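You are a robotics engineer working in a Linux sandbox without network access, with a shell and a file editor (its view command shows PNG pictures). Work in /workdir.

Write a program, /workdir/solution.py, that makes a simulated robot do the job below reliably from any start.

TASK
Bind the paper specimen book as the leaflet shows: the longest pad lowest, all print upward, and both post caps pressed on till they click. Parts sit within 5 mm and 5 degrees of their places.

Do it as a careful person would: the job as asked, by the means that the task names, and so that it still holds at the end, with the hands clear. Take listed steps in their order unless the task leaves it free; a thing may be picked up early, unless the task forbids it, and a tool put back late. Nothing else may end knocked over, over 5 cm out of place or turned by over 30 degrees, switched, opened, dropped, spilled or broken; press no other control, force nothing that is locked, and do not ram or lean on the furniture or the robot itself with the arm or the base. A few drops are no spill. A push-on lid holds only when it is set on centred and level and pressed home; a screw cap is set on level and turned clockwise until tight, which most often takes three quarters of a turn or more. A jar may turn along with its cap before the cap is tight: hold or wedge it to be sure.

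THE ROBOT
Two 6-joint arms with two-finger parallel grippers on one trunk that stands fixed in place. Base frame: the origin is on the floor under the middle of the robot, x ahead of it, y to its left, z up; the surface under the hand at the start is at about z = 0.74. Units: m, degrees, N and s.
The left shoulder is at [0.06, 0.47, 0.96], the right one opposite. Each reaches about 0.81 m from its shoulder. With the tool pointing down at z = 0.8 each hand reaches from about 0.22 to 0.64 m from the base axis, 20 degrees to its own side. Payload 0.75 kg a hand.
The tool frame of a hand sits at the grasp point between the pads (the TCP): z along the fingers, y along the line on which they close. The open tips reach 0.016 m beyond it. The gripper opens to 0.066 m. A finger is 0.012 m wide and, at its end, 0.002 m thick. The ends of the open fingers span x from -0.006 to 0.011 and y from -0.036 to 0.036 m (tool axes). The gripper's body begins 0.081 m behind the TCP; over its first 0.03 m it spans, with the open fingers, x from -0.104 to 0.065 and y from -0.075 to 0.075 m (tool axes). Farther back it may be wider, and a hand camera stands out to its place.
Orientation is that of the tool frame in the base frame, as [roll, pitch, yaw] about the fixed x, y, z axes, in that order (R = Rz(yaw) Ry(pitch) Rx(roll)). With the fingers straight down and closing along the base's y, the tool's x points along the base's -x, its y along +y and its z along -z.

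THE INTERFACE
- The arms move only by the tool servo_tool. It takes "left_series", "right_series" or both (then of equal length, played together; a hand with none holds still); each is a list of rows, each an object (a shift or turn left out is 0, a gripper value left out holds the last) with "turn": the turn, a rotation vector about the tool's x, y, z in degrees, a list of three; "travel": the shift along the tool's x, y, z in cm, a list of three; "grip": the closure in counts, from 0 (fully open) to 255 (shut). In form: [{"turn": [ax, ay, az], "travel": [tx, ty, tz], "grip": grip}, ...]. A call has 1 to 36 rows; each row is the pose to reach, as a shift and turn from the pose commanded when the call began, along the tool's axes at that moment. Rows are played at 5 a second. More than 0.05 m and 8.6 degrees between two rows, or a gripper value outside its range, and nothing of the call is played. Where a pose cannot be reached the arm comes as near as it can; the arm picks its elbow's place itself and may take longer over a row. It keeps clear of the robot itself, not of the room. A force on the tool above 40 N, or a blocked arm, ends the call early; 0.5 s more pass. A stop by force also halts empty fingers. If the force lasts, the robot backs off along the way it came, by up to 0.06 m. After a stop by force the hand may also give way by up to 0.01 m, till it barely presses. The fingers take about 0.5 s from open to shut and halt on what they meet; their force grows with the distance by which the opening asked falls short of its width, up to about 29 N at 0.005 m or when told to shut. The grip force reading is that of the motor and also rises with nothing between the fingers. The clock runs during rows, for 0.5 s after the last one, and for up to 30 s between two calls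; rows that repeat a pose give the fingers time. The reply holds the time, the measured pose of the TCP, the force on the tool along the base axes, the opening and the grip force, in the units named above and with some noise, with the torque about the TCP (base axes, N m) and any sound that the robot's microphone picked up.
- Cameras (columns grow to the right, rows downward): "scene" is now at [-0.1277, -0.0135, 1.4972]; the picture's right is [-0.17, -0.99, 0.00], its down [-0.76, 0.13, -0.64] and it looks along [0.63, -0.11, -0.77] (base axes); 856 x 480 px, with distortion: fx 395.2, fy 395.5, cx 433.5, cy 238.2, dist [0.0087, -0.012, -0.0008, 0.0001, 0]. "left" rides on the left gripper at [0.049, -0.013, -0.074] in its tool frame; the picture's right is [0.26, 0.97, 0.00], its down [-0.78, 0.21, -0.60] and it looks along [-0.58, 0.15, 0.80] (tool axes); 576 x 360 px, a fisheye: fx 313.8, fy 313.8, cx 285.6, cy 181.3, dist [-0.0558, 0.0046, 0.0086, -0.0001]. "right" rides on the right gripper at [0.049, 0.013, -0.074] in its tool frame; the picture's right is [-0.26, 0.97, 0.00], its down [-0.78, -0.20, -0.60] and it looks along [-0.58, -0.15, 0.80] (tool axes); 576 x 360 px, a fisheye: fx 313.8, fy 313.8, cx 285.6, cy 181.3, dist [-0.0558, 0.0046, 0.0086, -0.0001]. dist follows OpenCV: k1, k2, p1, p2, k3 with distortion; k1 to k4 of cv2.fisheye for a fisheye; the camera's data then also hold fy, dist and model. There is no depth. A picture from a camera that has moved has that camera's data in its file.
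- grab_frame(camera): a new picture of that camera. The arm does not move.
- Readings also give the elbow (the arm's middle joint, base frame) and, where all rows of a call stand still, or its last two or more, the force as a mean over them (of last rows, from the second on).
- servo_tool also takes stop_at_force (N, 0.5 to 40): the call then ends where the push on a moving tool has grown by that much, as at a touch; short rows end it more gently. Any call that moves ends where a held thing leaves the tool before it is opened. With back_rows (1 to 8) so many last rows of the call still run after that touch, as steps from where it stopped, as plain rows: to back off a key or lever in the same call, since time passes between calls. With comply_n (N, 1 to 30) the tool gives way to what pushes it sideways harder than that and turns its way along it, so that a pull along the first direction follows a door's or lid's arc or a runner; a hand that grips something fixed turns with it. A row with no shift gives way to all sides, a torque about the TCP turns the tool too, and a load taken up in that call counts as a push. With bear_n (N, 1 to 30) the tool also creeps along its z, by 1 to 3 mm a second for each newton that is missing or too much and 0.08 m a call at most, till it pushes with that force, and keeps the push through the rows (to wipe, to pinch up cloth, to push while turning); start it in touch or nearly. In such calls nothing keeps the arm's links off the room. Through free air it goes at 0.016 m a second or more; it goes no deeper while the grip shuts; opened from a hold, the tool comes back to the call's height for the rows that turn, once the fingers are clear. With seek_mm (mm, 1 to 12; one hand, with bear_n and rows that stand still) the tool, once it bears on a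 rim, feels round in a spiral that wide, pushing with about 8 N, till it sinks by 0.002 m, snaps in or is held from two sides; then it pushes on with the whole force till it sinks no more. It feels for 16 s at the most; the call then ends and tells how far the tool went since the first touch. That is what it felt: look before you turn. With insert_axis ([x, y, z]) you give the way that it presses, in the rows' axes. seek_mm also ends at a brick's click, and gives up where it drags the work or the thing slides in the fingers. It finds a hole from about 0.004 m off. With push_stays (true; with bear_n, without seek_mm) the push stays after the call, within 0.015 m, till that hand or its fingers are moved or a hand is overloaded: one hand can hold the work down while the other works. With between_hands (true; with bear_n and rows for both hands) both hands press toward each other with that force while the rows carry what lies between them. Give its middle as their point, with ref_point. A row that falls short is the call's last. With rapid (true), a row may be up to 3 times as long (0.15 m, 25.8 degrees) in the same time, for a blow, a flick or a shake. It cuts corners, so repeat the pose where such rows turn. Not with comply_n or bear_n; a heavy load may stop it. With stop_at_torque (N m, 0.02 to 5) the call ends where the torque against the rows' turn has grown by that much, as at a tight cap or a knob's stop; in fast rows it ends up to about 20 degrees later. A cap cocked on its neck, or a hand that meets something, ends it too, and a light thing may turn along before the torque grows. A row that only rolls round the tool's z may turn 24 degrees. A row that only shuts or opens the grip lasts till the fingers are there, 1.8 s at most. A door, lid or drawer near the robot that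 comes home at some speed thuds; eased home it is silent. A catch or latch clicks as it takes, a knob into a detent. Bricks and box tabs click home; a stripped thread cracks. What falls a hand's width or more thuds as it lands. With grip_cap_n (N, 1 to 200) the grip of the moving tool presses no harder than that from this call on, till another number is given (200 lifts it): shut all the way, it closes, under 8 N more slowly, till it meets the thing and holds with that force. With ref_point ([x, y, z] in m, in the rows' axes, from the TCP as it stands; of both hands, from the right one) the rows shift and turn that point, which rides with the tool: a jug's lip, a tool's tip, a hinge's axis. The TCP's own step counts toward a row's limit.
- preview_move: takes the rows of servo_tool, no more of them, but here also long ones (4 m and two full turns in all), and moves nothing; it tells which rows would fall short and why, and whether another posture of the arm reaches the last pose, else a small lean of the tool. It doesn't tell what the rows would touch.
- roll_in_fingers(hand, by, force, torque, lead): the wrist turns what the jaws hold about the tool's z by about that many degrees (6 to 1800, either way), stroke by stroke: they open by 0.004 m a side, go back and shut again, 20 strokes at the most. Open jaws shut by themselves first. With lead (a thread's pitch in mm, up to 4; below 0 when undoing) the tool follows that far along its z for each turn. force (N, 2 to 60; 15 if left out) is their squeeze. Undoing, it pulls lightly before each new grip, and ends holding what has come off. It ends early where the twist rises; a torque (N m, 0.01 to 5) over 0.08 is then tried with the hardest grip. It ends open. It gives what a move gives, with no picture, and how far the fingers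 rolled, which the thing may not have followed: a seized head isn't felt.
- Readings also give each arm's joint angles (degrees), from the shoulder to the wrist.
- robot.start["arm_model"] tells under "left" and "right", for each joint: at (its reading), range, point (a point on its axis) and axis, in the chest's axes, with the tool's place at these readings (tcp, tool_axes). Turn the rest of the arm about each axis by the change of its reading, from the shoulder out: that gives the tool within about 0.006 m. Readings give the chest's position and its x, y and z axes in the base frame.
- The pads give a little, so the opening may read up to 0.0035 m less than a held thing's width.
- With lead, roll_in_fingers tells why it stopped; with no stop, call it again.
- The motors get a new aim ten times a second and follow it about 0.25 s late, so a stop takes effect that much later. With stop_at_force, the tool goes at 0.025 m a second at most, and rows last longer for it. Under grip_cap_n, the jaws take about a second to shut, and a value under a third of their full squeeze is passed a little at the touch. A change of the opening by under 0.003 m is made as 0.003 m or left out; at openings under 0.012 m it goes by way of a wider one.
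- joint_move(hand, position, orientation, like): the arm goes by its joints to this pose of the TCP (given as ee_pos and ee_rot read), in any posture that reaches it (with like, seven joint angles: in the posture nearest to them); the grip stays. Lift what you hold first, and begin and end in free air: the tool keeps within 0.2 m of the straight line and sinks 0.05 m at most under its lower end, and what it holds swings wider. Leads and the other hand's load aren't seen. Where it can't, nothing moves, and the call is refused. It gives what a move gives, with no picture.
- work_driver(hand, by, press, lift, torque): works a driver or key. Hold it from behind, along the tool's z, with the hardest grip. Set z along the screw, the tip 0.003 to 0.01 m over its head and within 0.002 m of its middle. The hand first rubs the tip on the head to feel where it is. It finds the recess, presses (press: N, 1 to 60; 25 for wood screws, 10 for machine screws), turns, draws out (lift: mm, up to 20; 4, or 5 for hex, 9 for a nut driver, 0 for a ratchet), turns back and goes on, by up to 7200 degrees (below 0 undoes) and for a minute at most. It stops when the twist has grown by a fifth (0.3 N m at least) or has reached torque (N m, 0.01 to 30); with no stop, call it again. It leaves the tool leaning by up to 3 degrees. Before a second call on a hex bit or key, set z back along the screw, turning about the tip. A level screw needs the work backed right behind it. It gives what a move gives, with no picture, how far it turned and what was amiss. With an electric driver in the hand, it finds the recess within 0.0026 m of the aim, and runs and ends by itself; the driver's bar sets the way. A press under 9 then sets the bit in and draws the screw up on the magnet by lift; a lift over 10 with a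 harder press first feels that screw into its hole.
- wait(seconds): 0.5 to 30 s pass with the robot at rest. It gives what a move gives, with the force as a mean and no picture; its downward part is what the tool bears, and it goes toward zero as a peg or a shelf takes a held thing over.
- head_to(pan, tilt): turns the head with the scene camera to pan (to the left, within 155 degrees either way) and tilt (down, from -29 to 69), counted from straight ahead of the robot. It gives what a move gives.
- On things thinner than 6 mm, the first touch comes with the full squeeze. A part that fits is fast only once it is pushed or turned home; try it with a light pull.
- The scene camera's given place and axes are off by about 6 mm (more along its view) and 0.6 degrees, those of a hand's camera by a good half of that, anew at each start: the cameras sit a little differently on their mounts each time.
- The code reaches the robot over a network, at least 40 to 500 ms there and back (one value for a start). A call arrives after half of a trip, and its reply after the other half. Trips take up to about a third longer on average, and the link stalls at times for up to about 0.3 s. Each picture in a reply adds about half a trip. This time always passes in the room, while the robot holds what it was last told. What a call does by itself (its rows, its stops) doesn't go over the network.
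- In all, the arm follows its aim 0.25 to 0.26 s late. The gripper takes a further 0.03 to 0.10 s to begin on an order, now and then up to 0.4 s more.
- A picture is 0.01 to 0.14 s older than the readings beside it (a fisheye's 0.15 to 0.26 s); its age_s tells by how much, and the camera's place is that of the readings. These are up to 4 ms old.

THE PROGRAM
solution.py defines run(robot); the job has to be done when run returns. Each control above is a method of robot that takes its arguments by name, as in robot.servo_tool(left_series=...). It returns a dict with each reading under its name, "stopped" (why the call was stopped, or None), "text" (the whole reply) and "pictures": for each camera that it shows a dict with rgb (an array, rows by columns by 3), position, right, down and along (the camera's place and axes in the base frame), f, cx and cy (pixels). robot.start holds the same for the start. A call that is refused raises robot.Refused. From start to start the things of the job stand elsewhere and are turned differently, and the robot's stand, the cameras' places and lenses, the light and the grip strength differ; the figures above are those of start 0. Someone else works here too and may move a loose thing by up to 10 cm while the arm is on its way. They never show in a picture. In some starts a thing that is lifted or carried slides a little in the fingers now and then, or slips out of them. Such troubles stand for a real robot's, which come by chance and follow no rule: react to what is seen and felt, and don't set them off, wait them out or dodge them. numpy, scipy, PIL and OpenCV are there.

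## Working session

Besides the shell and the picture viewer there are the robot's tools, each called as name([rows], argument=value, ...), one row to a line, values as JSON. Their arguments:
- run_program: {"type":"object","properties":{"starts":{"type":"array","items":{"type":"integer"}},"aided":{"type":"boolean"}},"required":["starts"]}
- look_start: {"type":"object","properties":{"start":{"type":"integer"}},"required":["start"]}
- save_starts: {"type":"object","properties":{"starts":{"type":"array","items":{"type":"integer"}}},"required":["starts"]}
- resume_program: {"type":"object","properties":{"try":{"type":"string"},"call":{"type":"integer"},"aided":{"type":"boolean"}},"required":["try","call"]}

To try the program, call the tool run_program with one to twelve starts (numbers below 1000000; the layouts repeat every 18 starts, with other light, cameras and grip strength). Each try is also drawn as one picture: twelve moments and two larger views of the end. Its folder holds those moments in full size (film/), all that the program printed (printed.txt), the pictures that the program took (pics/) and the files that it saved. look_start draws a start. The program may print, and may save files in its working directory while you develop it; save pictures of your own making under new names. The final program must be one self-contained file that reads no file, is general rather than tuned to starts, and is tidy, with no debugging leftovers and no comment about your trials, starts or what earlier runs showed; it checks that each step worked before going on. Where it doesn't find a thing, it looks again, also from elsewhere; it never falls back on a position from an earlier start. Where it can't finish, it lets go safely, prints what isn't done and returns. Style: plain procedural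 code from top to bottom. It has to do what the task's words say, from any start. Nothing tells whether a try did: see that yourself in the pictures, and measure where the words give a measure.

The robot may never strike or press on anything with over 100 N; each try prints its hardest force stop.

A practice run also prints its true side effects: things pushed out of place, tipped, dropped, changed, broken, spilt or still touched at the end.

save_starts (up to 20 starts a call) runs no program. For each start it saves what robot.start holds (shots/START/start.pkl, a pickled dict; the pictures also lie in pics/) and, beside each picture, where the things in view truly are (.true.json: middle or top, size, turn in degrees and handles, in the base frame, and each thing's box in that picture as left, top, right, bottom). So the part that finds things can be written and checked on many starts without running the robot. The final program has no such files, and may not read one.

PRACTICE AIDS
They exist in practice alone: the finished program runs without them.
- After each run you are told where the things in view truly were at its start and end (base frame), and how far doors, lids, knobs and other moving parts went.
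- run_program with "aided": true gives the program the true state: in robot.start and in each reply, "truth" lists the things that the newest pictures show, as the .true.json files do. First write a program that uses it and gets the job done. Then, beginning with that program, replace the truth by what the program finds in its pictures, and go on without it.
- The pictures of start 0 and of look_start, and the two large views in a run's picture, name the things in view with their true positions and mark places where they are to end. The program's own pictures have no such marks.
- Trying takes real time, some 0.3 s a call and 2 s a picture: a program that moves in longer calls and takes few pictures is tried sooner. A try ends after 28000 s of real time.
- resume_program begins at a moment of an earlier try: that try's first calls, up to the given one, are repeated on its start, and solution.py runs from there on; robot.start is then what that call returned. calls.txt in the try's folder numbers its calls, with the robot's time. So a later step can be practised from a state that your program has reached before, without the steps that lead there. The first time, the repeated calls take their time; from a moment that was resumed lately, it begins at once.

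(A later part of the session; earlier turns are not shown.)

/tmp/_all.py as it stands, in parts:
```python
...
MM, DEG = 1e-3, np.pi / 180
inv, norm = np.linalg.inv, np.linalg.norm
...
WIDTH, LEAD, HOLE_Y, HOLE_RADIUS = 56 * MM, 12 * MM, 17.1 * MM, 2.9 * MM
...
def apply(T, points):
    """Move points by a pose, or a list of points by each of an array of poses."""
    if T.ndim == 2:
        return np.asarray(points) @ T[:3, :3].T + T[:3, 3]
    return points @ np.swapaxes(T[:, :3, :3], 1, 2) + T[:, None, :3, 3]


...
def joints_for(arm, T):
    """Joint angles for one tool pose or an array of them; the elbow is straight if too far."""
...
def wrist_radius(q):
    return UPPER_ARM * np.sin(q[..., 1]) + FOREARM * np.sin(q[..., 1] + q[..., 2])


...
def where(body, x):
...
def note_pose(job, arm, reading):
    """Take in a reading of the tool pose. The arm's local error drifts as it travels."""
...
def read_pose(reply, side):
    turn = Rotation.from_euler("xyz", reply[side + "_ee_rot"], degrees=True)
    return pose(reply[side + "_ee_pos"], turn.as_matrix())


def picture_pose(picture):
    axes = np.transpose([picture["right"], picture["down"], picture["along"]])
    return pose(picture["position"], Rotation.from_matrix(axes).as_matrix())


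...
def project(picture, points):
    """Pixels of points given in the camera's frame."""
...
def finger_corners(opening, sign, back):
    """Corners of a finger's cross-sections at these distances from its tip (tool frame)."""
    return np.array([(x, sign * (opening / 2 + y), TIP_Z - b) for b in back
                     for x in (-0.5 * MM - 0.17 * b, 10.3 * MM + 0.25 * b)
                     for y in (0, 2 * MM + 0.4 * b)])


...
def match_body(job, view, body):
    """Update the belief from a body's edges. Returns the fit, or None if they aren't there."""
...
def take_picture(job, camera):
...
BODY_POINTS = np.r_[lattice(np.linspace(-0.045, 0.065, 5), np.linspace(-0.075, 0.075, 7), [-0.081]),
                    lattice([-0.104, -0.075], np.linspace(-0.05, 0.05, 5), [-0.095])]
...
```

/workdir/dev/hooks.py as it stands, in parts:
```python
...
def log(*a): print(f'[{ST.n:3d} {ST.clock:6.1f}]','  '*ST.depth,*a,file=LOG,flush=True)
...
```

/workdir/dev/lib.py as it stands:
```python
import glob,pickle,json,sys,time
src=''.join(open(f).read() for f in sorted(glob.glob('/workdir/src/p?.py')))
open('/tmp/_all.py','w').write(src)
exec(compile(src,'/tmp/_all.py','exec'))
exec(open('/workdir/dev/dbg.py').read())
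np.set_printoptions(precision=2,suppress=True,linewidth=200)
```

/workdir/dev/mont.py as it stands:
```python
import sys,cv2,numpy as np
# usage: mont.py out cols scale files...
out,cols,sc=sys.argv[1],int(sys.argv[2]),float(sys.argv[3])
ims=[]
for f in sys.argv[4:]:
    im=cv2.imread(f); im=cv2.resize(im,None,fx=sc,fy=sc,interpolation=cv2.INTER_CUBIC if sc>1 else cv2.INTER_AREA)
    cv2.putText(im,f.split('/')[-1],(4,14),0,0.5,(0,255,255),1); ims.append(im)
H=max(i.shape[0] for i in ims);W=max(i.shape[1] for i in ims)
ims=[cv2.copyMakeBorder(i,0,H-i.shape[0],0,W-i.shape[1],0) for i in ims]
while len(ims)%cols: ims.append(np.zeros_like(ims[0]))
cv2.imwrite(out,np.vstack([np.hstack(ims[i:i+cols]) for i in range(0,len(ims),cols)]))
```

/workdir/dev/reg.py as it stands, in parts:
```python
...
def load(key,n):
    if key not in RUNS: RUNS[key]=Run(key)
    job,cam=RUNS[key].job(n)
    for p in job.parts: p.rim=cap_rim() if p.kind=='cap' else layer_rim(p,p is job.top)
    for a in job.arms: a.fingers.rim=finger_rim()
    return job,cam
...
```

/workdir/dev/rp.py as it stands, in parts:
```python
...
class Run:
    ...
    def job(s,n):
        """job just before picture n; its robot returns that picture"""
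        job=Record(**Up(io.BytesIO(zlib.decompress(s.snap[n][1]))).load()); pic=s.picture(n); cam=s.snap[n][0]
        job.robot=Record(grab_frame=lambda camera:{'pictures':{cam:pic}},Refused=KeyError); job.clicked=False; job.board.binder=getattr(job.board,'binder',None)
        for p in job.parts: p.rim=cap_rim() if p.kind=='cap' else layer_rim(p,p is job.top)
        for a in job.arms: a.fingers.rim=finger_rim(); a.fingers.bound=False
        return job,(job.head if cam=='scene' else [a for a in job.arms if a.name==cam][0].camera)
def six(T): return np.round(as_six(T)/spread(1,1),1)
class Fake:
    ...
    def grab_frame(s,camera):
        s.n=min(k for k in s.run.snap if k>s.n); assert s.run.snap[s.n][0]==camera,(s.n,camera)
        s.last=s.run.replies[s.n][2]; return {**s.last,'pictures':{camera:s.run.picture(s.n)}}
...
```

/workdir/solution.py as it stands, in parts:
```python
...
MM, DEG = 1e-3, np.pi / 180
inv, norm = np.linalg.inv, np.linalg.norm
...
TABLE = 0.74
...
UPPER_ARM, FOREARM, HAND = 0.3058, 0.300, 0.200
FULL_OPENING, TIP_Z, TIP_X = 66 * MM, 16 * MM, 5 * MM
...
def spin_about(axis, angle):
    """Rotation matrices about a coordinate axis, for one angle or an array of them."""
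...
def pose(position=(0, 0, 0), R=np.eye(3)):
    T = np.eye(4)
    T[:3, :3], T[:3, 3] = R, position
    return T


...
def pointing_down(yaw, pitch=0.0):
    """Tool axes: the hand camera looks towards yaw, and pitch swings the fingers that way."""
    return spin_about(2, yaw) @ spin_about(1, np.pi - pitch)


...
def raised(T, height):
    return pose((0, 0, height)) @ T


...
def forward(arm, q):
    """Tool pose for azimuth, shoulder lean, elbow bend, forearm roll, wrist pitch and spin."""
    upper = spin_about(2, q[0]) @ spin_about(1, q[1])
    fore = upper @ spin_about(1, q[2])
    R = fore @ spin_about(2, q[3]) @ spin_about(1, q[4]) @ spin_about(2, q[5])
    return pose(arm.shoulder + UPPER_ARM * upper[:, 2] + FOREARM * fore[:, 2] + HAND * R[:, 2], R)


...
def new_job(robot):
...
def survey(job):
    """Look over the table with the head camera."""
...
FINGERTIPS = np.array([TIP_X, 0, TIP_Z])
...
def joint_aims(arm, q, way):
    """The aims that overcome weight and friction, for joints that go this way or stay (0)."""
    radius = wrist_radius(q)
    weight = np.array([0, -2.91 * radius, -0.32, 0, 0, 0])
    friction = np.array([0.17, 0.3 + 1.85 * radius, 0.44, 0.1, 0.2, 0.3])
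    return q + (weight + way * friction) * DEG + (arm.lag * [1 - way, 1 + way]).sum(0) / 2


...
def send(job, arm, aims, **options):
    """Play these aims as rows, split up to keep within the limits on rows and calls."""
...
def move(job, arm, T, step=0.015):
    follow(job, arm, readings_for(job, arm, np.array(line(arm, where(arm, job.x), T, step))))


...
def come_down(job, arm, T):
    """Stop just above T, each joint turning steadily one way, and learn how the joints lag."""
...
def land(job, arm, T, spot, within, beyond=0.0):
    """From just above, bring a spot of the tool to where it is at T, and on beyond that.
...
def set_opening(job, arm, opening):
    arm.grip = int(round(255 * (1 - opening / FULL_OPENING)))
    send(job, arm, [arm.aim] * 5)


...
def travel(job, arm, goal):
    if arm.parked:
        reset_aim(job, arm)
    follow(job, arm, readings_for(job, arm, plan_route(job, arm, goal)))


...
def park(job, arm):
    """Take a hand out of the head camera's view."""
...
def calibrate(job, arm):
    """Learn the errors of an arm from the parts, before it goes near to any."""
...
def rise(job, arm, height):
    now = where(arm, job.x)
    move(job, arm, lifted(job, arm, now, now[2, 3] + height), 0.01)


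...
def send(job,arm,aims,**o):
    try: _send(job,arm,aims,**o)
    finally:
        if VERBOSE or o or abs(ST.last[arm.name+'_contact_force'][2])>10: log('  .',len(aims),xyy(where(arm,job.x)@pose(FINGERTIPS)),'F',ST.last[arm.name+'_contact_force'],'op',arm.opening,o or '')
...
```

View /workdir/v.png

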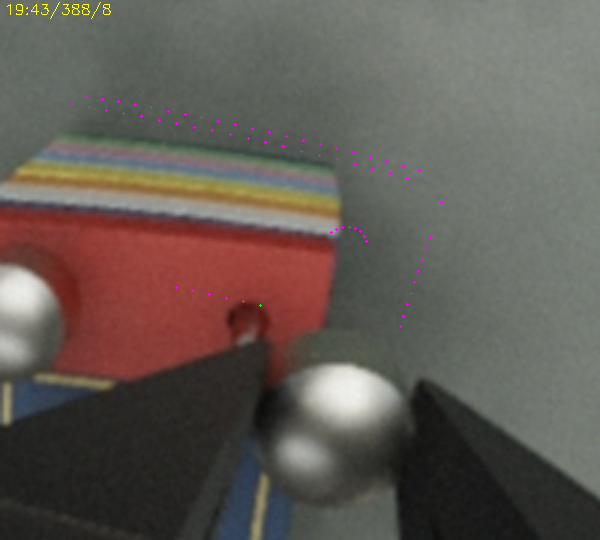

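```bash
cd /workdir; export OMP_NUM_THREADS=1 OPENBLAS_NUM_THREADS=1; python dev/bd.py 19 | grep -E "^ *(19:)?43|start43|^43" | cut -c1-220; cat dev/bd.py; R=runs/019_start43; python dev/mont.py v.png 2 0.9 $R/d371.jpg $R/d376.jpg $R/d378.jpg $R/d405.jpg
```

```text
19_start43 364-371 8mm ['fit_cap left'] 378-388 23mm ['fit_cap left'] 436-452 7mm ['press_home left second cap']
exec(open('/workdir/dev/rp.py').read())
# bd.py run... : when did the book truly move, and in what step
import re
for d in sorted(sum([glob.glob(f'/workdir/runs/{int(k):03d}_*') for k in sys.argv[1:]],[])):
    R={n:(name,k,r) for n,name,k,r in pickle.load(open(d+'/replies.pkl','rb'))}; ls=open(d+'/log.txt').read().split('\n'); last={}; out=[]
    steps=[(int(l[1:4]),re.sub(r'^\[[^]]*\] +','',l)[:28]) for l in ls if re.match(r'\[[^]]*\] +(take|put_down|thread|fit_cap|drag|press_home) ',l)]
    for n,(name,k,r) in R.items():
        for t in (r.get('truth') or []) if name=='grab_frame' else []:
            if t['name']!='back board': continue
            h=np.array(t['centre'][:2])-.09*np.array([np.cos(t['yaw']*DEG),np.sin(t['yaw']*DEG)])
            if last and norm(h-last['h'])>.0045: out.append(f"{last['n']}-{n} {norm(h-last['h'])*1000:.0f}mm {[s for m,s in steps if m<n][-1:]}")
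            last=dict(h=h,n=n)
    print(d[-10:],*out)
```

View /workdir/v.png

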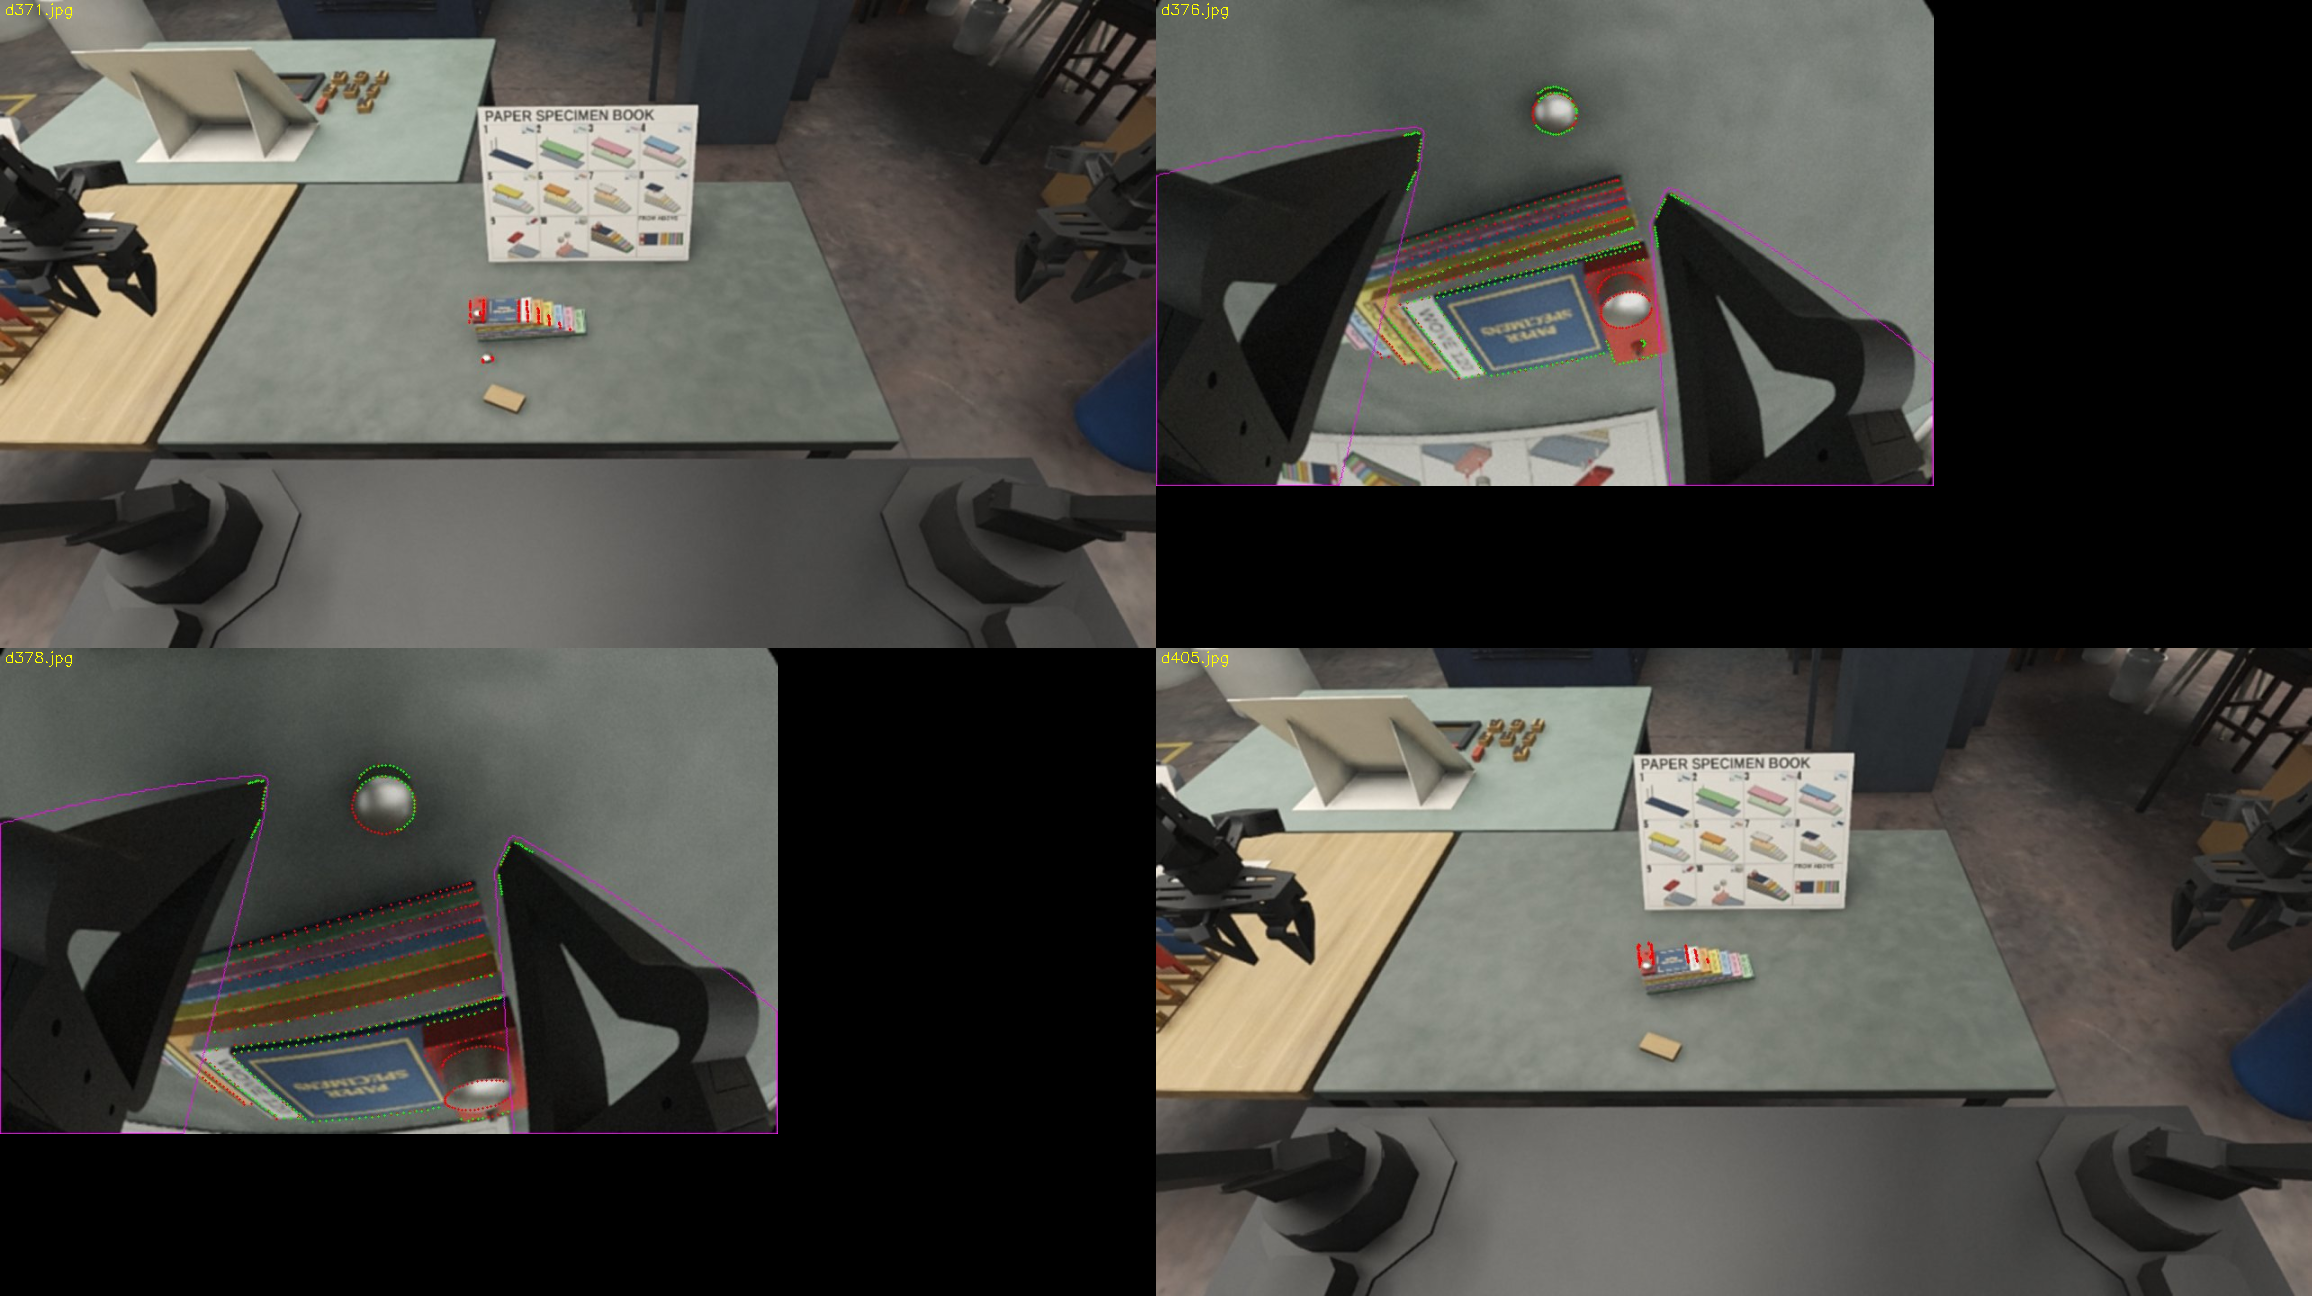

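```bash
cd /workdir; export OMP_NUM_THREADS=1 OPENBLAS_NUM_THREADS=1; cat > /tmp/a.py <<'E'
exec(open('/workdir/dev/rp.py').read())
r=Run('19:43'); job,cam=r.job(378); arm=cam.parent
v=take_picture(job,cam); match_body(job,v,job.parts[10])
B=where(job.board,job.x); C=where(job.parts[10],job.x)
print('cap in book',six(inv(B)@C))
for n in range(377,390):
    name,k,rep=r.replies[n]
    note_pose(job,arm,read_pose(rep,'left')); T=where(arm,job.x)
    pts=[(-LEAD,-WIDTH/2,.0626),(LEAD,-WIDTH/2,.0626),(0,-HOLE_Y-.009,.075),(.074,-WIDTH/2,.054)]
    tb=[t for t in rep.get('truth') or [] if t['name']=='back board']
    print(n,name[:5],np.round(apply(inv(T)@B,pts)/MM).astype(int).tolist(),rep['left_contact_force'],rep['left_opening'],tb and (tb[0]['centre'],tb[0]['yaw']))
E
python /tmp/a.py
```

```text
cap in book [  7.3 -69.6  -0.3   0.1   0.   86.1]
377 servo [[-19, 38, -23], [-33, 19, -23], [-28, 30, -35], [-68, -33, -15]] [-1.0, 0.3, 4.5] 0.0658 ([0.487, 0.106, 0.775], -86.0)Traceback (most recent call last):
  File "/tmp/a.py", line 8, in <module>
    note_pose(job,arm,read_pose(rep,'left')); T=where(arm,job.x)
                      ~~~~~~~~~^^^^^^^^^^^^
  File "/tmp/_all.py", line 227, in read_pose
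    turn = Rotation.from_euler("xyz", reply[side + "_ee_rot"], degrees=True)
                                      ~~~~~^^^^^^^^^^^^^^^^^^
KeyError: 'left_ee_rot'
```

```bash
cd /workdir; export OMP_NUM_THREADS=1 OPENBLAS_NUM_THREADS=1; sed -i "s/name,k,rep=r.replies\[n\]/name,k,rep=r.replies[n]\n    if name=='grab_frame': continue/" /tmp/a.py; python /tmp/a.py
```

```text
cap in book [  7.3 -69.6  -0.3   0.1   0.   86.1]
377 servo [[-19, 38, -23], [-33, 19, -23], [-28, 30, -35], [-68, -33, -15]] [-1.0, 0.3, 4.5] 0.0658 ([0.487, 0.106, 0.775], -86.0)
379 servo [[-19, 38, -40], [-32, 18, -40], [-27, 29, -52], [-66, -33, -31]] [2.2, -1.3, 4.5] 0.0658 ([0.487, 0.106, 0.775], -86.0)
380 servo [[-18, 39, -40], [-32, 19, -40], [-27, 30, -52], [-66, -33, -31]] [1.9, -0.6, -0.8] 0.0658 ([0.488, 0.106, 0.775], -86.0)
381 servo [[-20, 39, -47], [-34, 19, -47], [-28, 30, -59], [-68, -33, -39]] [-2.4, 2.5, 7.2] 0.0658 ([0.488, 0.105, 0.775], -86.0)
382 servo [[-20, 39, -47], [-34, 19, -47], [-28, 30, -60], [-68, -33, -39]] [-6.2, 4.7, 6.2] 0.0655 ([0.488, 0.105, 0.775], -86.0)
383 servo [[-20, 39, -45], [-33, 19, -45], [-28, 30, -58], [-68, -33, -37]] [0.1, 0.4, -1.5] 0.0658 ([0.488, 0.105, 0.775], -86.0)
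384 servo [[-20, 39, -44], [-33, 19, -45], [-28, 30, -57], [-68, -33, -37]] [-3.9, 3.9, -2.6] 0.0658 ([0.488, 0.105, 0.775], -86.0)
385 servo [[-20, 39, -44], [-33, 19, -45], [-28, 30, -57], [-68, -33, -37]] [0.1, 0.7, -0.1] 0.0171 ([0.487, 0.086, 0.775], -80.0)
386 servo [[-21, 39, -13], [-34, 19, -14], [-29, 30, -26], [-68, -33, -6]] [-0.6, 0.3, -7.2] 0.0171 ([0.487, 0.086, 0.775], -80.0)
387 servo [[28, -46, 47], [4, -46, 47], [16, -44, 34], [-58, -46, 54]] [3.1, -2.2, 4.9] 0.0171 ([0.487, 0.086, 0.775], -80.0)
389 servo [[39, -45, 32], [15, -47, 32], [27, -44, 20], [-47, -54, 40]] [3.9, -3.0, 4.9] 0.0171 ([0.487, 0.086, 0.775], -80.0)
```

```bash
cd /workdir; export OMP_NUM_THREADS=1 OPENBLAS_NUM_THREADS=1; cat > dev/hand.py <<'E'

def run(robot):
    job = new_job(robot)
    robot.head_to(pan=0, tilt=50)
    L,R=job.arms
    move(job,R,pose((0.28,-0.55,1.05),pointing_down(0)),0.03)
    out=[]
    # left hand held level in front of the head camera, in several turns
    for k,(p,Rm) in enumerate([((0.42,0.12,1.05),pointing_down(-90*DEG)),((0.42,0.12,1.05),pointing_down(-150*DEG)),
        ((0.36,0.02,1.12),spin_about(2,-80*DEG)@spin_about(1,np.pi-75*DEG)),
        ((0.36,0.02,1.12),spin_about(2,-80*DEG)@spin_about(1,np.pi-75*DEG)@spin_about(2,np.pi/2)),
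        ((0.36,0.02,1.12),spin_about(2,-80*DEG)@spin_about(1,np.pi-75*DEG)@spin_about(2,np.pi/4)),
        ((0.36,0.02,1.12),spin_about(2,-80*DEG)@spin_about(1,np.pi-75*DEG)@spin_about(2,-np.pi/4)),
        ((0.36,0.02,1.12),spin_about(2,-80*DEG)@spin_about(1,np.pi-75*DEG)@spin_about(2,-np.pi/2)),
        ((0.36,0.02,1.12),spin_about(2,-80*DEG)@spin_about(1,np.pi-75*DEG)@spin_about(2,-np.pi*.75))]):
        try: move(job,L,pose(p,Rm),0.03)
        except Setback as e: print(k,e); continue
        for o in (FULL_OPENING,0):
            set_opening(job,L,o)
            pic=robot.grab_frame(camera='scene')['pictures']['scene']; out.append((pic,forward(L,L.q),L.opening))
    import pickle; pickle.dump(out,open('hand.pkl','wb'))
E
cat src/p?.py dev/hand.py > solution.py
```

```text
(no output)
```

run_program(starts=[0], aided=true)

```text
start 0: the program ran to its end; ended at 79 s after 45 calls; force stops 0; side effects: none; picture: runs/020_start0/film.png
truly, at the start (base frame, m): back board middle [0.436, -0.169, 0.775], turned 92.0 degrees; green paper pad middle [0.309, -0.407, 0.744], turned -83.0 degrees; pink paper pad middle [0.423, 0.098, 0.744], turned -119.0 degrees; blue paper pad middle [0.553, -0.182, 0.744], turned -85.0 degrees; yellow paper pad middle [0.541, 0.052, 0.744], turned 86.0 degrees; orange paper pad middle [0.305, 0.114, 0.744], turned -86.0 degrees; white paper pad middle [0.434, -0.365, 0.744], turned -91.0 degrees; front cover middle [0.315, -0.061, 0.753], turned -72.0 degrees; spine bar middle [0.354, -0.234, 0.744], turned -137.0 degrees; post cap middle [0.423, -0.446, 0.746], turned -64.0 degrees; post cap middle [0.567, -0.332, 0.746], turned -6.0 degrees; specimen book leaflet middle [0.744, -0.121, 0.873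], turned -87.0 degrees
truly, at the end (base frame, m): back board middle [0.436, -0.169, 0.775], turned 92.0 degrees; green paper pad middle [0.309, -0.407, 0.744], turned -83.0 degrees; pink paper pad middle [0.423, 0.098, 0.744], turned -119.0 degrees; blue paper pad middle [0.553, -0.182, 0.744], turned -85.0 degrees; yellow paper pad middle [0.541, 0.052, 0.744], turned 86.0 degrees; orange paper pad middle [0.305, 0.114, 0.744], turned -86.0 degrees; white paper pad middle [0.434, -0.365, 0.744], turned -91.0 degrees; front cover middle [0.315, -0.061, 0.753], turned -72.0 degrees; spine bar middle [0.354, -0.234, 0.744], turned -137.0 degrees; post cap middle [0.423, -0.446, 0.746], turned -64.0 degrees; post cap middle [0.567, -0.332, 0.746], turned -6.0 degrees
```

```bash
cd /workdir; export OMP_NUM_THREADS=1 OPENBLAS_NUM_THREADS=1; cat runs/020_start0/printed.txt; cat > /tmp/h.py <<'E'
exec(open('/workdir/dev/lib.py').read())
out=pickle.load(open('/workdir/runs/020_start0/hand.pkl','rb')); ims=[]
for pic,T,o in out[::2]:
    eye=picture_pose(pic); P=lambda pts:project(pic,apply(inv(eye)@T,pts))
    c=P([(0,0,-.05)])[0]; S=3; x0,y0=int(c[0]-80),int(c[1]-80)
    im=cv2.resize(np.uint8(255*(pic['rgb'][y0:y0+160,x0:x0+160,::-1]/255)**.6),None,fx=S,fy=S,interpolation=cv2.INTER_CUBIC)
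    for sg in (-1,1):
        for u in P(finger_corners(o,sg,np.arange(0,.1,.01))): cv2.circle(im,tuple(np.round((u-(x0,y0)+.5)*S).astype(int).tolist()),1,(0,0,255),-1)
    for u in P(BODY_POINTS): cv2.circle(im,tuple(np.round((u-(x0,y0)+.5)*S).astype(int).tolist()),1,(0,255,0),-1)
    ims.append(im)
while len(ims)%4: ims.append(ims[0]*0)
cv2.imwrite('/workdir/v.png',np.vstack([np.hstack(ims[i:i+4]) for i in range(0,len(ims),4)]))
E
python /tmp/h.py
```

```text
(no output)
```

View /workdir/v.png

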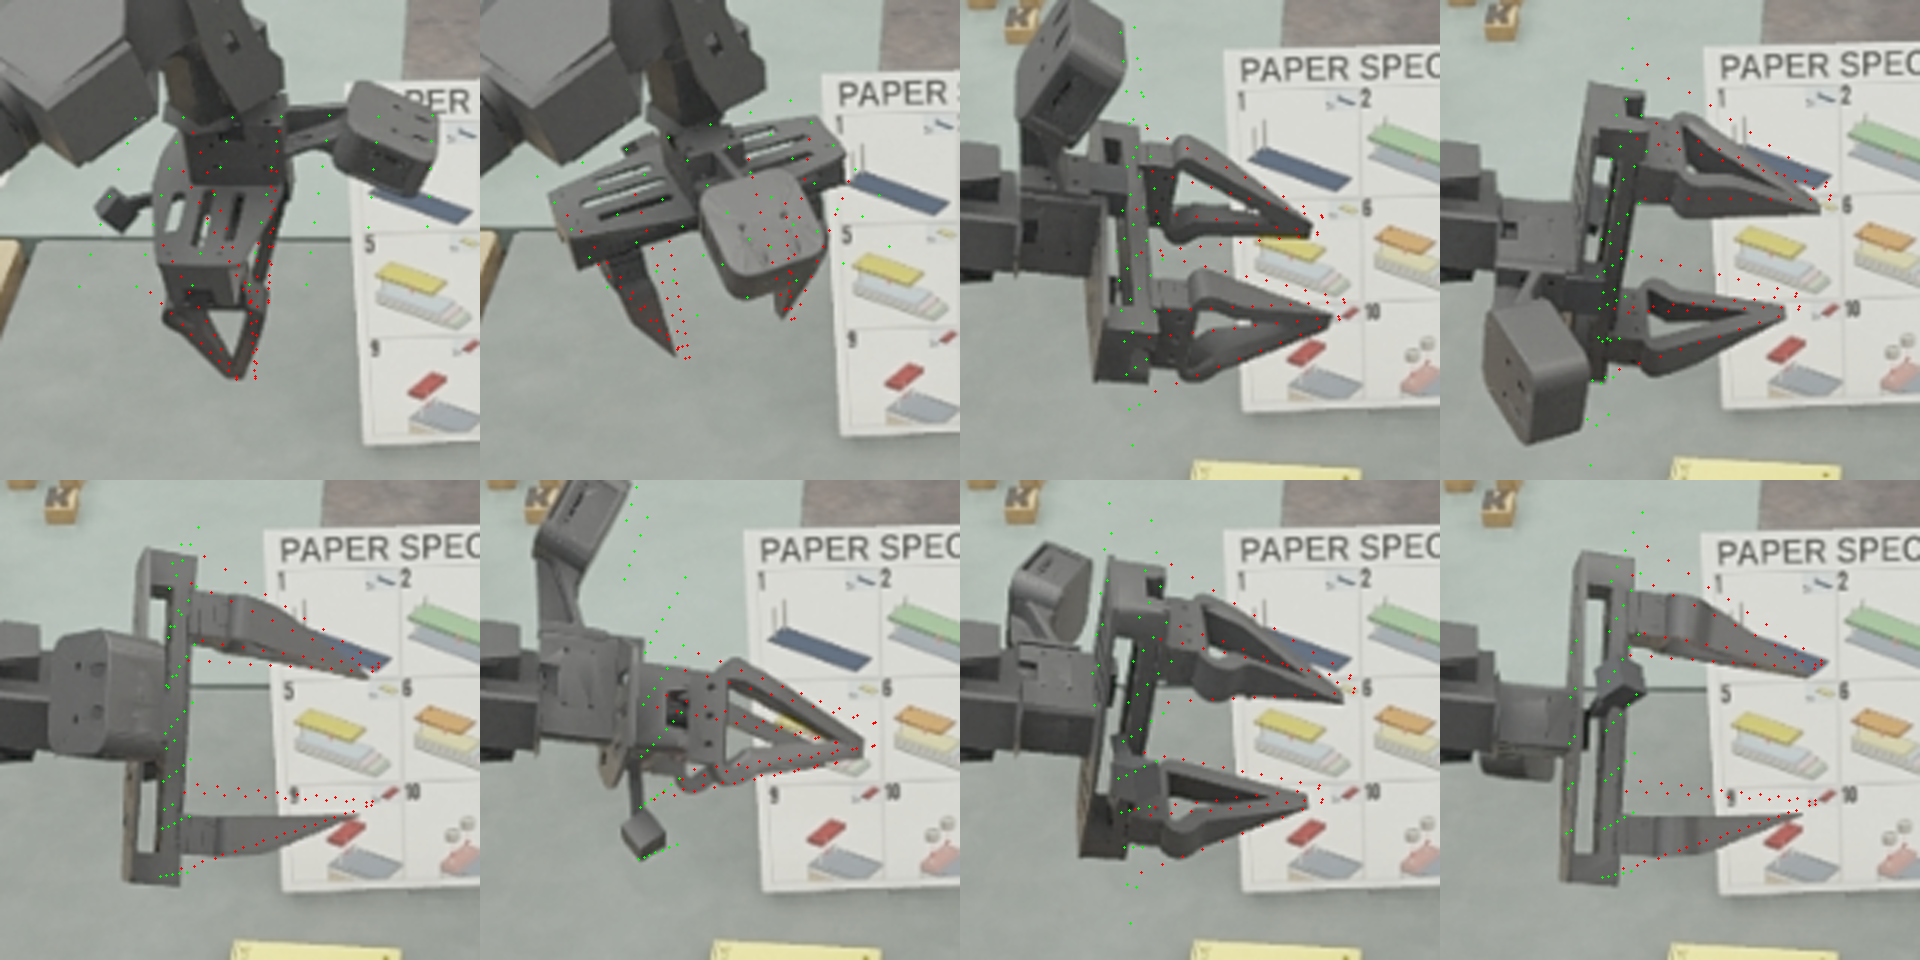

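```bash
cd /workdir; export OMP_NUM_THREADS=1 OPENBLAS_NUM_THREADS=1; cat > dev/caps.py <<'E'
exec(open('/workdir/dev/rp.py').read())
import re
for d in sorted(sum([glob.glob(f'/workdir/runs/{int(k):03d}_*') for k in sys.argv[1:]],[])):
    R={n:(name,k,r) for n,name,k,r in pickle.load(open(d+'/replies.pkl','rb'))}; out=[]
    for l in open(d+'/log.txt'):
        m=re.match(r"\[ *(\d+).* \. 9 \(([^)]*)\) F \[(.*)\] op (\S+) \{'bear_n': (\d+)",l)
        if m:
            n=int(m.group(1)); r=R[n][2]; side=[a for a in R[n][1] if 'series' in a][0].split('_')[0]
            out.append(f"{'|' if m.group(5)=='15' else ''} {float(m.group(2).split(',')[2])*1000-740:.1f} F{float(m.group(3).split(',')[2]):.0f} g{r[side+'_finger_force']:.0f}{' SNAP' if 'snap' in str(r.get('heard')) else ''}")
    print(d[-11:].replace('start',''),*out)
E
python dev/caps.py 17 18 19 | cut -c1-200; python - <<'E'
import pickle
R=pickle.load(open('/workdir/runs/019_start41/replies.pkl','rb'))
for n,name,k,r in R:
    if n in(369,386): print(r['text'][:900]); print([t for t in r['truth'] if 'cap' in t['name']])
E
```

```text
017_10 | 64.7 F18 g33 SNAP | 65.3 F17 g32 SNAP
017_11 | 63.2 F20 g21  63.0 F25 g21  62.7 F35 g21 | 76.3 F18 g16  75.6 F26 g15 SNAP | 61.7 F19 g21 SNAP
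017_12 | 68.5 F18 g34  63.7 F23 g33  63.3 F37 g33 | 77.0 F19 g24 SNAP | 69.2 F17 g34  64.3 F22 g33 SNAP
017_14 | 64.6 F17 g24  62.7 F28 g24  62.4 F36 g24 | 75.9 F18 g18 SNAP | 64.0 F18 g24 SNAP
017_15 | 65.4 F18 g25  62.4 F26 g25 SNAP | 66.3 F17 g25 SNAP
017_16 | 68.3 F17 g33  62.8 F25 g33 SNAP | 64.9 F16 g33  64.0 F25 g33  64.1 F36 g33 | 75.7 F16 g26 SNAP
017_17 | 67.6 F17 g33 SNAP | 68.6 F16 g33  63.6 F24 g33 SNAP
/017_2 | 66.8 F17 g23  63.9 F24 g23  63.7 F32 g23 | 77.8 F18 g18  75.4 F24 g18 SNAP | 65.3 F16 g23  62.6 F26 g23  62.4 F34 g22 | 75.2 F17 g16 SNAP
/017_4 | 63.4 F19 g22 SNAP | 62.9 F22 g22  62.9 F26 g22  63.2 F5 g22 | 76.7 F19 g16 SNAP
/017_5
/017_7 | 65.7 F19 g33 SNAP | 66.8 F18 g33 SNAP
/017_8
018_19 | 65.0 F18 g31 SNAP | 66.2 F19 g31 SNAP
018_20 | 66.9 F17 g33 SNAP | 68.6 F17 g33  63.4 F23 g33 SNAP
018_21 | 62.7 F19 g20  62.7 F25 g20 | 76.6 F18 g14 SNAP | 63.2 F18 g20  62.9 F25 g20 | 76.6 F18 g16 SNAP
018_22 | 62.6 F18 g22 SNAP | 62.2 F20 g22 SNAP
018_23 | 67.0 F16 g31 SNAP | 68.1 F17 g32 SNAP
018_24 | 64.9 F19 g32  62.6 F28 g33 SNAP | 67.0 F19 g33  63.0 F25 g33 SNAP
018_26 | 66.6 F17 g33 SNAP | 66.3 F18 g34  62.5 F26 g33 SNAP
018_27 | 67.0 F16 g22 SNAP | 67.5 F14 g22  66.1 F24 g22 | 76.3 F16 g17 SNAP
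018_29 | 65.9 F20 g33 SNAP | 67.0 F19 g33 SNAP
018_31 | 63.0 F19 g24 SNAP | 62.2 F17 g23  61.8 F24 g24 | 74.2 F18 g18 SNAP
018_35 | 68.6 F16 g22  64.1 F24 g22 SNAP | 68.8 F17 g22  64.3 F25 g22 | 77.5 F20 g17 SNAP
018_54 | 63.2 F19 g21  62.8 F23 g21 | 77.3 F18 g17  76.6 F25 g17 SNAP | 63.7 F18 g21 SNAP
019_38 | 64.0 F16 g25  62.9 F25 g25 SNAP | 63.1 F18 g25  62.7 F25 g25 | 74.7 F18 g20 SNAP
019_39 | 67.0 F18 g33 SNAP | 67.5 F18 g33 SNAP
019_41 | 64.7 F18 g22  64.8 F24 g22 | 77.9 F19 g16 SNAP | 62.6 F17 g22  62.5 F24 g22 | 76.2 F18 g18  63.2 F26 g18  63.0 F29 g17 | 75.8 F19 g17  62.9 F26 g17  62.6 F29 g17 | 76.8 F18 g16  75.1 F24 g17 
019_43 | 65.9 F17 g33 SNAP | 63.5 F18 g33  63.4 F24 g33 | 62.0 F20 g25  61.8 F24 g24  61.9 F31 g24 | 69.5 F18 g26  69.7 F21 g25  69.7 F29 g26 | 62.2 F22 g26  62.1 F24 g26  62.0 F29 g25
019_44 | 63.9 F16 g32 SNAP | 64.9 F18 g32 SNAP
019_46
019_48 | 66.5 F18 g33 SNAP | 66.9 F18 g33 SNAP
019_50 | 64.7 F18 g22  61.7 F27 g22 | 75.7 F17 g17 SNAP | 62.8 F17 g22  62.3 F26 g22 | 76.2 F19 g17  75.5 F26 g17 SNAP
019_51 | 67.2 F18 g33  62.7 F28 g33 | 76.6 F18 g26 SNAP | 68.4 F18 g33 SNAP
019_52 | 67.1 F18 g33 SNAP | 67.3 F17 g33 SNAP
019_53 | 68.6 F18 g33  67.4 F24 g33 SNAP | 70.1 F18 g33 SNAP
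019_72 | 65.9 F16 g24  65.1 F24 g24 | 77.6 F19 g18 SNAP | 62.7 F19 g24  62.0 F27 g24 | 77.5 F17 g18 SNAP
clock: 779.7
left_ee_pos: [0.2766, 0.5635, 1.0539]
left_ee_rot: [174.1, -3.3, 177.1]
left_contact_force: [-5.3, -2.7, -5.0]
left_mean force: [-5.36, -2.49, -4.22]
left_wrist_torque: [0.05, -0.22, -0.02]
left_opening: 0.0659
left_finger_force: 0.1
left_joint angles: [-17.7, -22.8, 0.0, 114.2, -6.7, 89.7, -20.7]
left_elbow: [0.001, 0.4509, 1.2599]
right_ee_pos: [0.5441, -0.2778, 0.8175]
right_ee_rot: [-178.3, -3.0, -75.3]
right_contact_force: [-2.1, -0.8, 17.0]
right_mean force: [-1.19, -0.26, 11.46]
right_wrist_torque: [-0.15, 0.58, -0.07]
right_opening: 0.0167
right_finger_force: 22.1
right_joint angles: [22.9, 41.9, 0.0, 73.1, -3.6, 63.8, -80.3]
right_elbow: [0.2849, -0.3747, 1.1441]
right joints allow a turn about the tool's z of: [250.0, -90.0]
chest position: [-0.0004, 0.0, 0.96]
chest axes: [[1.0, 0.0, 0.0004], [0.0, 1.0, -0.0001], [-0.0004, 0.0001, 1.0]]
head pan, tilt: [0.0, 50.1]
[{'name': 'post cap', 'centre': [0.544, -0.282, 0.811], 'size': [0.018, 0.018, 0.012], 'yaw': -76.0, 'tilt': 1, 'foot_top_z': [0.805, 0.817]}, {'name': 'post cap', 'centre': [0.577, -0.275, 0.81], 'size': [0.018, 0.018, 0.012], 'yaw': 28.0, 'tilt': 0, 'foot_top_z': [0.804, 0.816]}]
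clock: 814.0
left_ee_pos: [0.2766, 0.5635, 1.054]
left_ee_rot: [174.1, -3.3, 177.1]
left_contact_force: [-4.9, -2.4, -4.4]
left_mean force: [-5.1, -2.45, -4.24]
left_wrist_torque: [0.04, -0.21, 0.03]
left_opening: 0.0659
left_finger_force: 0.1
left_joint angles: [-17.7, -22.8, 0.0, 114.2, -6.7, 89.7, -20.7]
left_elbow: [0.001, 0.4509, 1.2599]
right_ee_pos: [0.5549, -0.2754, 0.8303]
right_ee_rot: [-177.4, -2.4, -74.0]
right_contact_force: [3.7, 2.4, 18.5]
right_mean force: [0.22, 0.23, 12.81]
right_wrist_torque: [-0.15, 0.37, -0.07]
right_opening: 0.0
right_finger_force: 17.5
right_joint angles: [22.5, 42.2, 0.0, 69.8, -3.0, 65.7, -82.5]
right_elbow: [0.2868, -0.3761, 1.1421]
right joints allow a turn about the tool's z of: [250.0, -90.0]
chest position: [-0.0004, 0.0, 0.96]
chest axes: [[1.0, 0.0, 0.0004], [0.0, 1.0, -0.0001], [-0.0004, 0.0001, 1.0]]
head pan, tilt: [0.0, 50.1]
[{'name': 'post cap', 'centre': [0.549, -0.281, 0.811], 'size': [0.018, 0.018, 0.012], 'yaw': -75.0, 'tilt': 15, 'foot_top_z': [0.803, 0.819]}, {'name': 'post cap', 'centre': [0.581, -0.273, 0.81], 'size': [0.018, 0.018, 0.012], 'yaw': 29.0, 'tilt': 0, 'foot_top_z': [0.804, 0.816]}]
```

```bash
cd /workdir; export OMP_NUM_THREADS=1 OPENBLAS_NUM_THREADS=1; cat > dev/stiff.py <<'E'
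exec(open('/workdir/dev/rp.py').read())
def jac(arm,q):
    T=forward(arm,q); J=[]
    for a in np.eye(6):
        D=forward(arm,q+1e-6*a); W=D[:3,:3]@T[:3,:3].T
        J.append(np.r_[D[:3,3]-T[:3,3],W[2,1],W[0,2],W[1,0]]/1e-6)
    return np.array(J).T
for key in sys.argv[1:]:
    r=Run(key); D={'left':[],'right':[]}
    for n in r.snap:
        if r.snap[n][0]=='scene' or r.replies[n-1][0]!='servo_tool': continue
        job,cam=r.job(n); arm=cam.parent; rep=r.replies[n-1][2]; s=arm.name
        tau=jac(arm,arm.q).T@-np.r_[rep.get(s+'_mean force',rep[s+'_contact_force']),rep[s+'_wrist_torque']]
        D[s].append(np.r_[joints_for(arm,arm.aim)-arm.q,tau,wrist_radius(arm.q),np.sin(arm.q[1]+arm.q[2])])
    for s,d in D.items():
        d=np.array(d); o=[]
        if len(d)<15: continue
        for i in range(6):
            A=np.c_[d[:,i],d[:,12],d[:,13],np.ones(len(d))]; c=np.linalg.lstsq(A,d[:,6+i],rcond=None)[0]
            o.append(f"K{i} {c[0]:.0f} (r {np.std(A@c-d[:,6+i]):.2f}/{np.std(d[:,6+i]):.2f})")
        print(key,s,len(d),*o)
E
python dev/stiff.py 19:41 19:43 19:44 19:48 19:50 19:72
```

```text
19:41 right 73 K0 61 (r 0.24/0.28) K1 83 (r 1.81/2.36) K2 251 (r 1.91/3.16) K3 18 (r 0.13/0.14) K4 -102 (r 1.58/1.72) K5 6 (r 0.04/0.05)
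19:43 left 74 K0 68 (r 0.33/0.37) K1 87 (r 1.46/2.05) K2 256 (r 2.04/2.74) K3 9 (r 0.12/0.12) K4 65 (r 1.50/1.59) K5 3 (r 0.03/0.03)
19:44 right 65 K0 59 (r 0.21/0.25) K1 110 (r 1.09/1.96) K2 260 (r 1.39/2.17) K3 14 (r 0.12/0.12) K4 -30 (r 1.02/1.07) K5 9 (r 0.04/0.05)
19:48 left 66 K0 37 (r 0.25/0.28) K1 87 (r 1.27/1.97) K2 126 (r 2.07/2.35) K3 10 (r 0.10/0.10) K4 37 (r 1.36/1.40) K5 5 (r 0.03/0.04)
19:50 left 83 K0 58 (r 0.23/0.26) K1 101 (r 1.12/1.80) K2 301 (r 1.19/2.24) K3 17 (r 0.12/0.12) K4 -9 (r 1.07/1.12) K5 6 (r 0.04/0.05)
19:72 right 72 K0 41 (r 0.22/0.26) K1 103 (r 1.10/1.71) K2 159 (r 1.78/2.23) K3 18 (r 0.13/0.14) K4 53 (r 1.06/1.22) K5 5 (r 0.04/0.05)
```

```bash
cd /workdir; cat > dev/push.py <<'E'

def run(robot):
    job = new_job(robot)
    robot.head_to(pan=0, tilt=50)
    for arm in job.arms: park(job,arm)
    survey(job)
    arm=job.arms[0] if job.parts[0].anchor[1,3]<0 else job.arms[1]
    sg=np.sign(arm.shoulder[1])
    calibrate(job,arm)
    set_opening(job,arm,0)
    for x in (0.33,0.45,0.56):
        tool=pose((x,sg*0.47,TABLE),pointing_down(sg*-70*DEG))@pose(-FINGERTIPS)
        travel(job,arm,raised(tool,0.03)); move(job,arm,raised(tool,0.012),0.006); come_down(job,arm,tool)
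        land(job,arm,tool,FINGERTIPS,2*MM,8*MM)
        q=arm.q; tip=apply(forward(arm,q),FINGERTIPS); reach=norm(tip[:2]-arm.shoulder[:2])
        levers=np.array([0,reach,reach-UPPER_ARM*np.sin(q[1]),0,0,0]); rest=joint_aims(arm,q,np.zeros(6))
        print('x',x,'levers',levers[1:3].round(3))
        for f in (0,5,10,15,20,25,30,15,0):
            aim=rest+f*levers/80
            try: send(job,arm,[forward(arm,aim)]*5)
            except Setback as e: print(e); break
            r=robot.wait(seconds=0.5)
            print(f,'F',r[arm.name+'_mean force'] if arm.name+'_mean force' in r else r[arm.name+'_contact_force'],'M',r[arm.name+'_wrist_torque'],'dq',((arm.q-q)/DEG).round(2),'tip',((apply(forward(arm,arm.q),FINGERTIPS)-tip)/MM).round(1))
        rise(job,arm,0.04)
E
cat src/p?.py dev/push.py > solution.py
```

```text
(no output)
```

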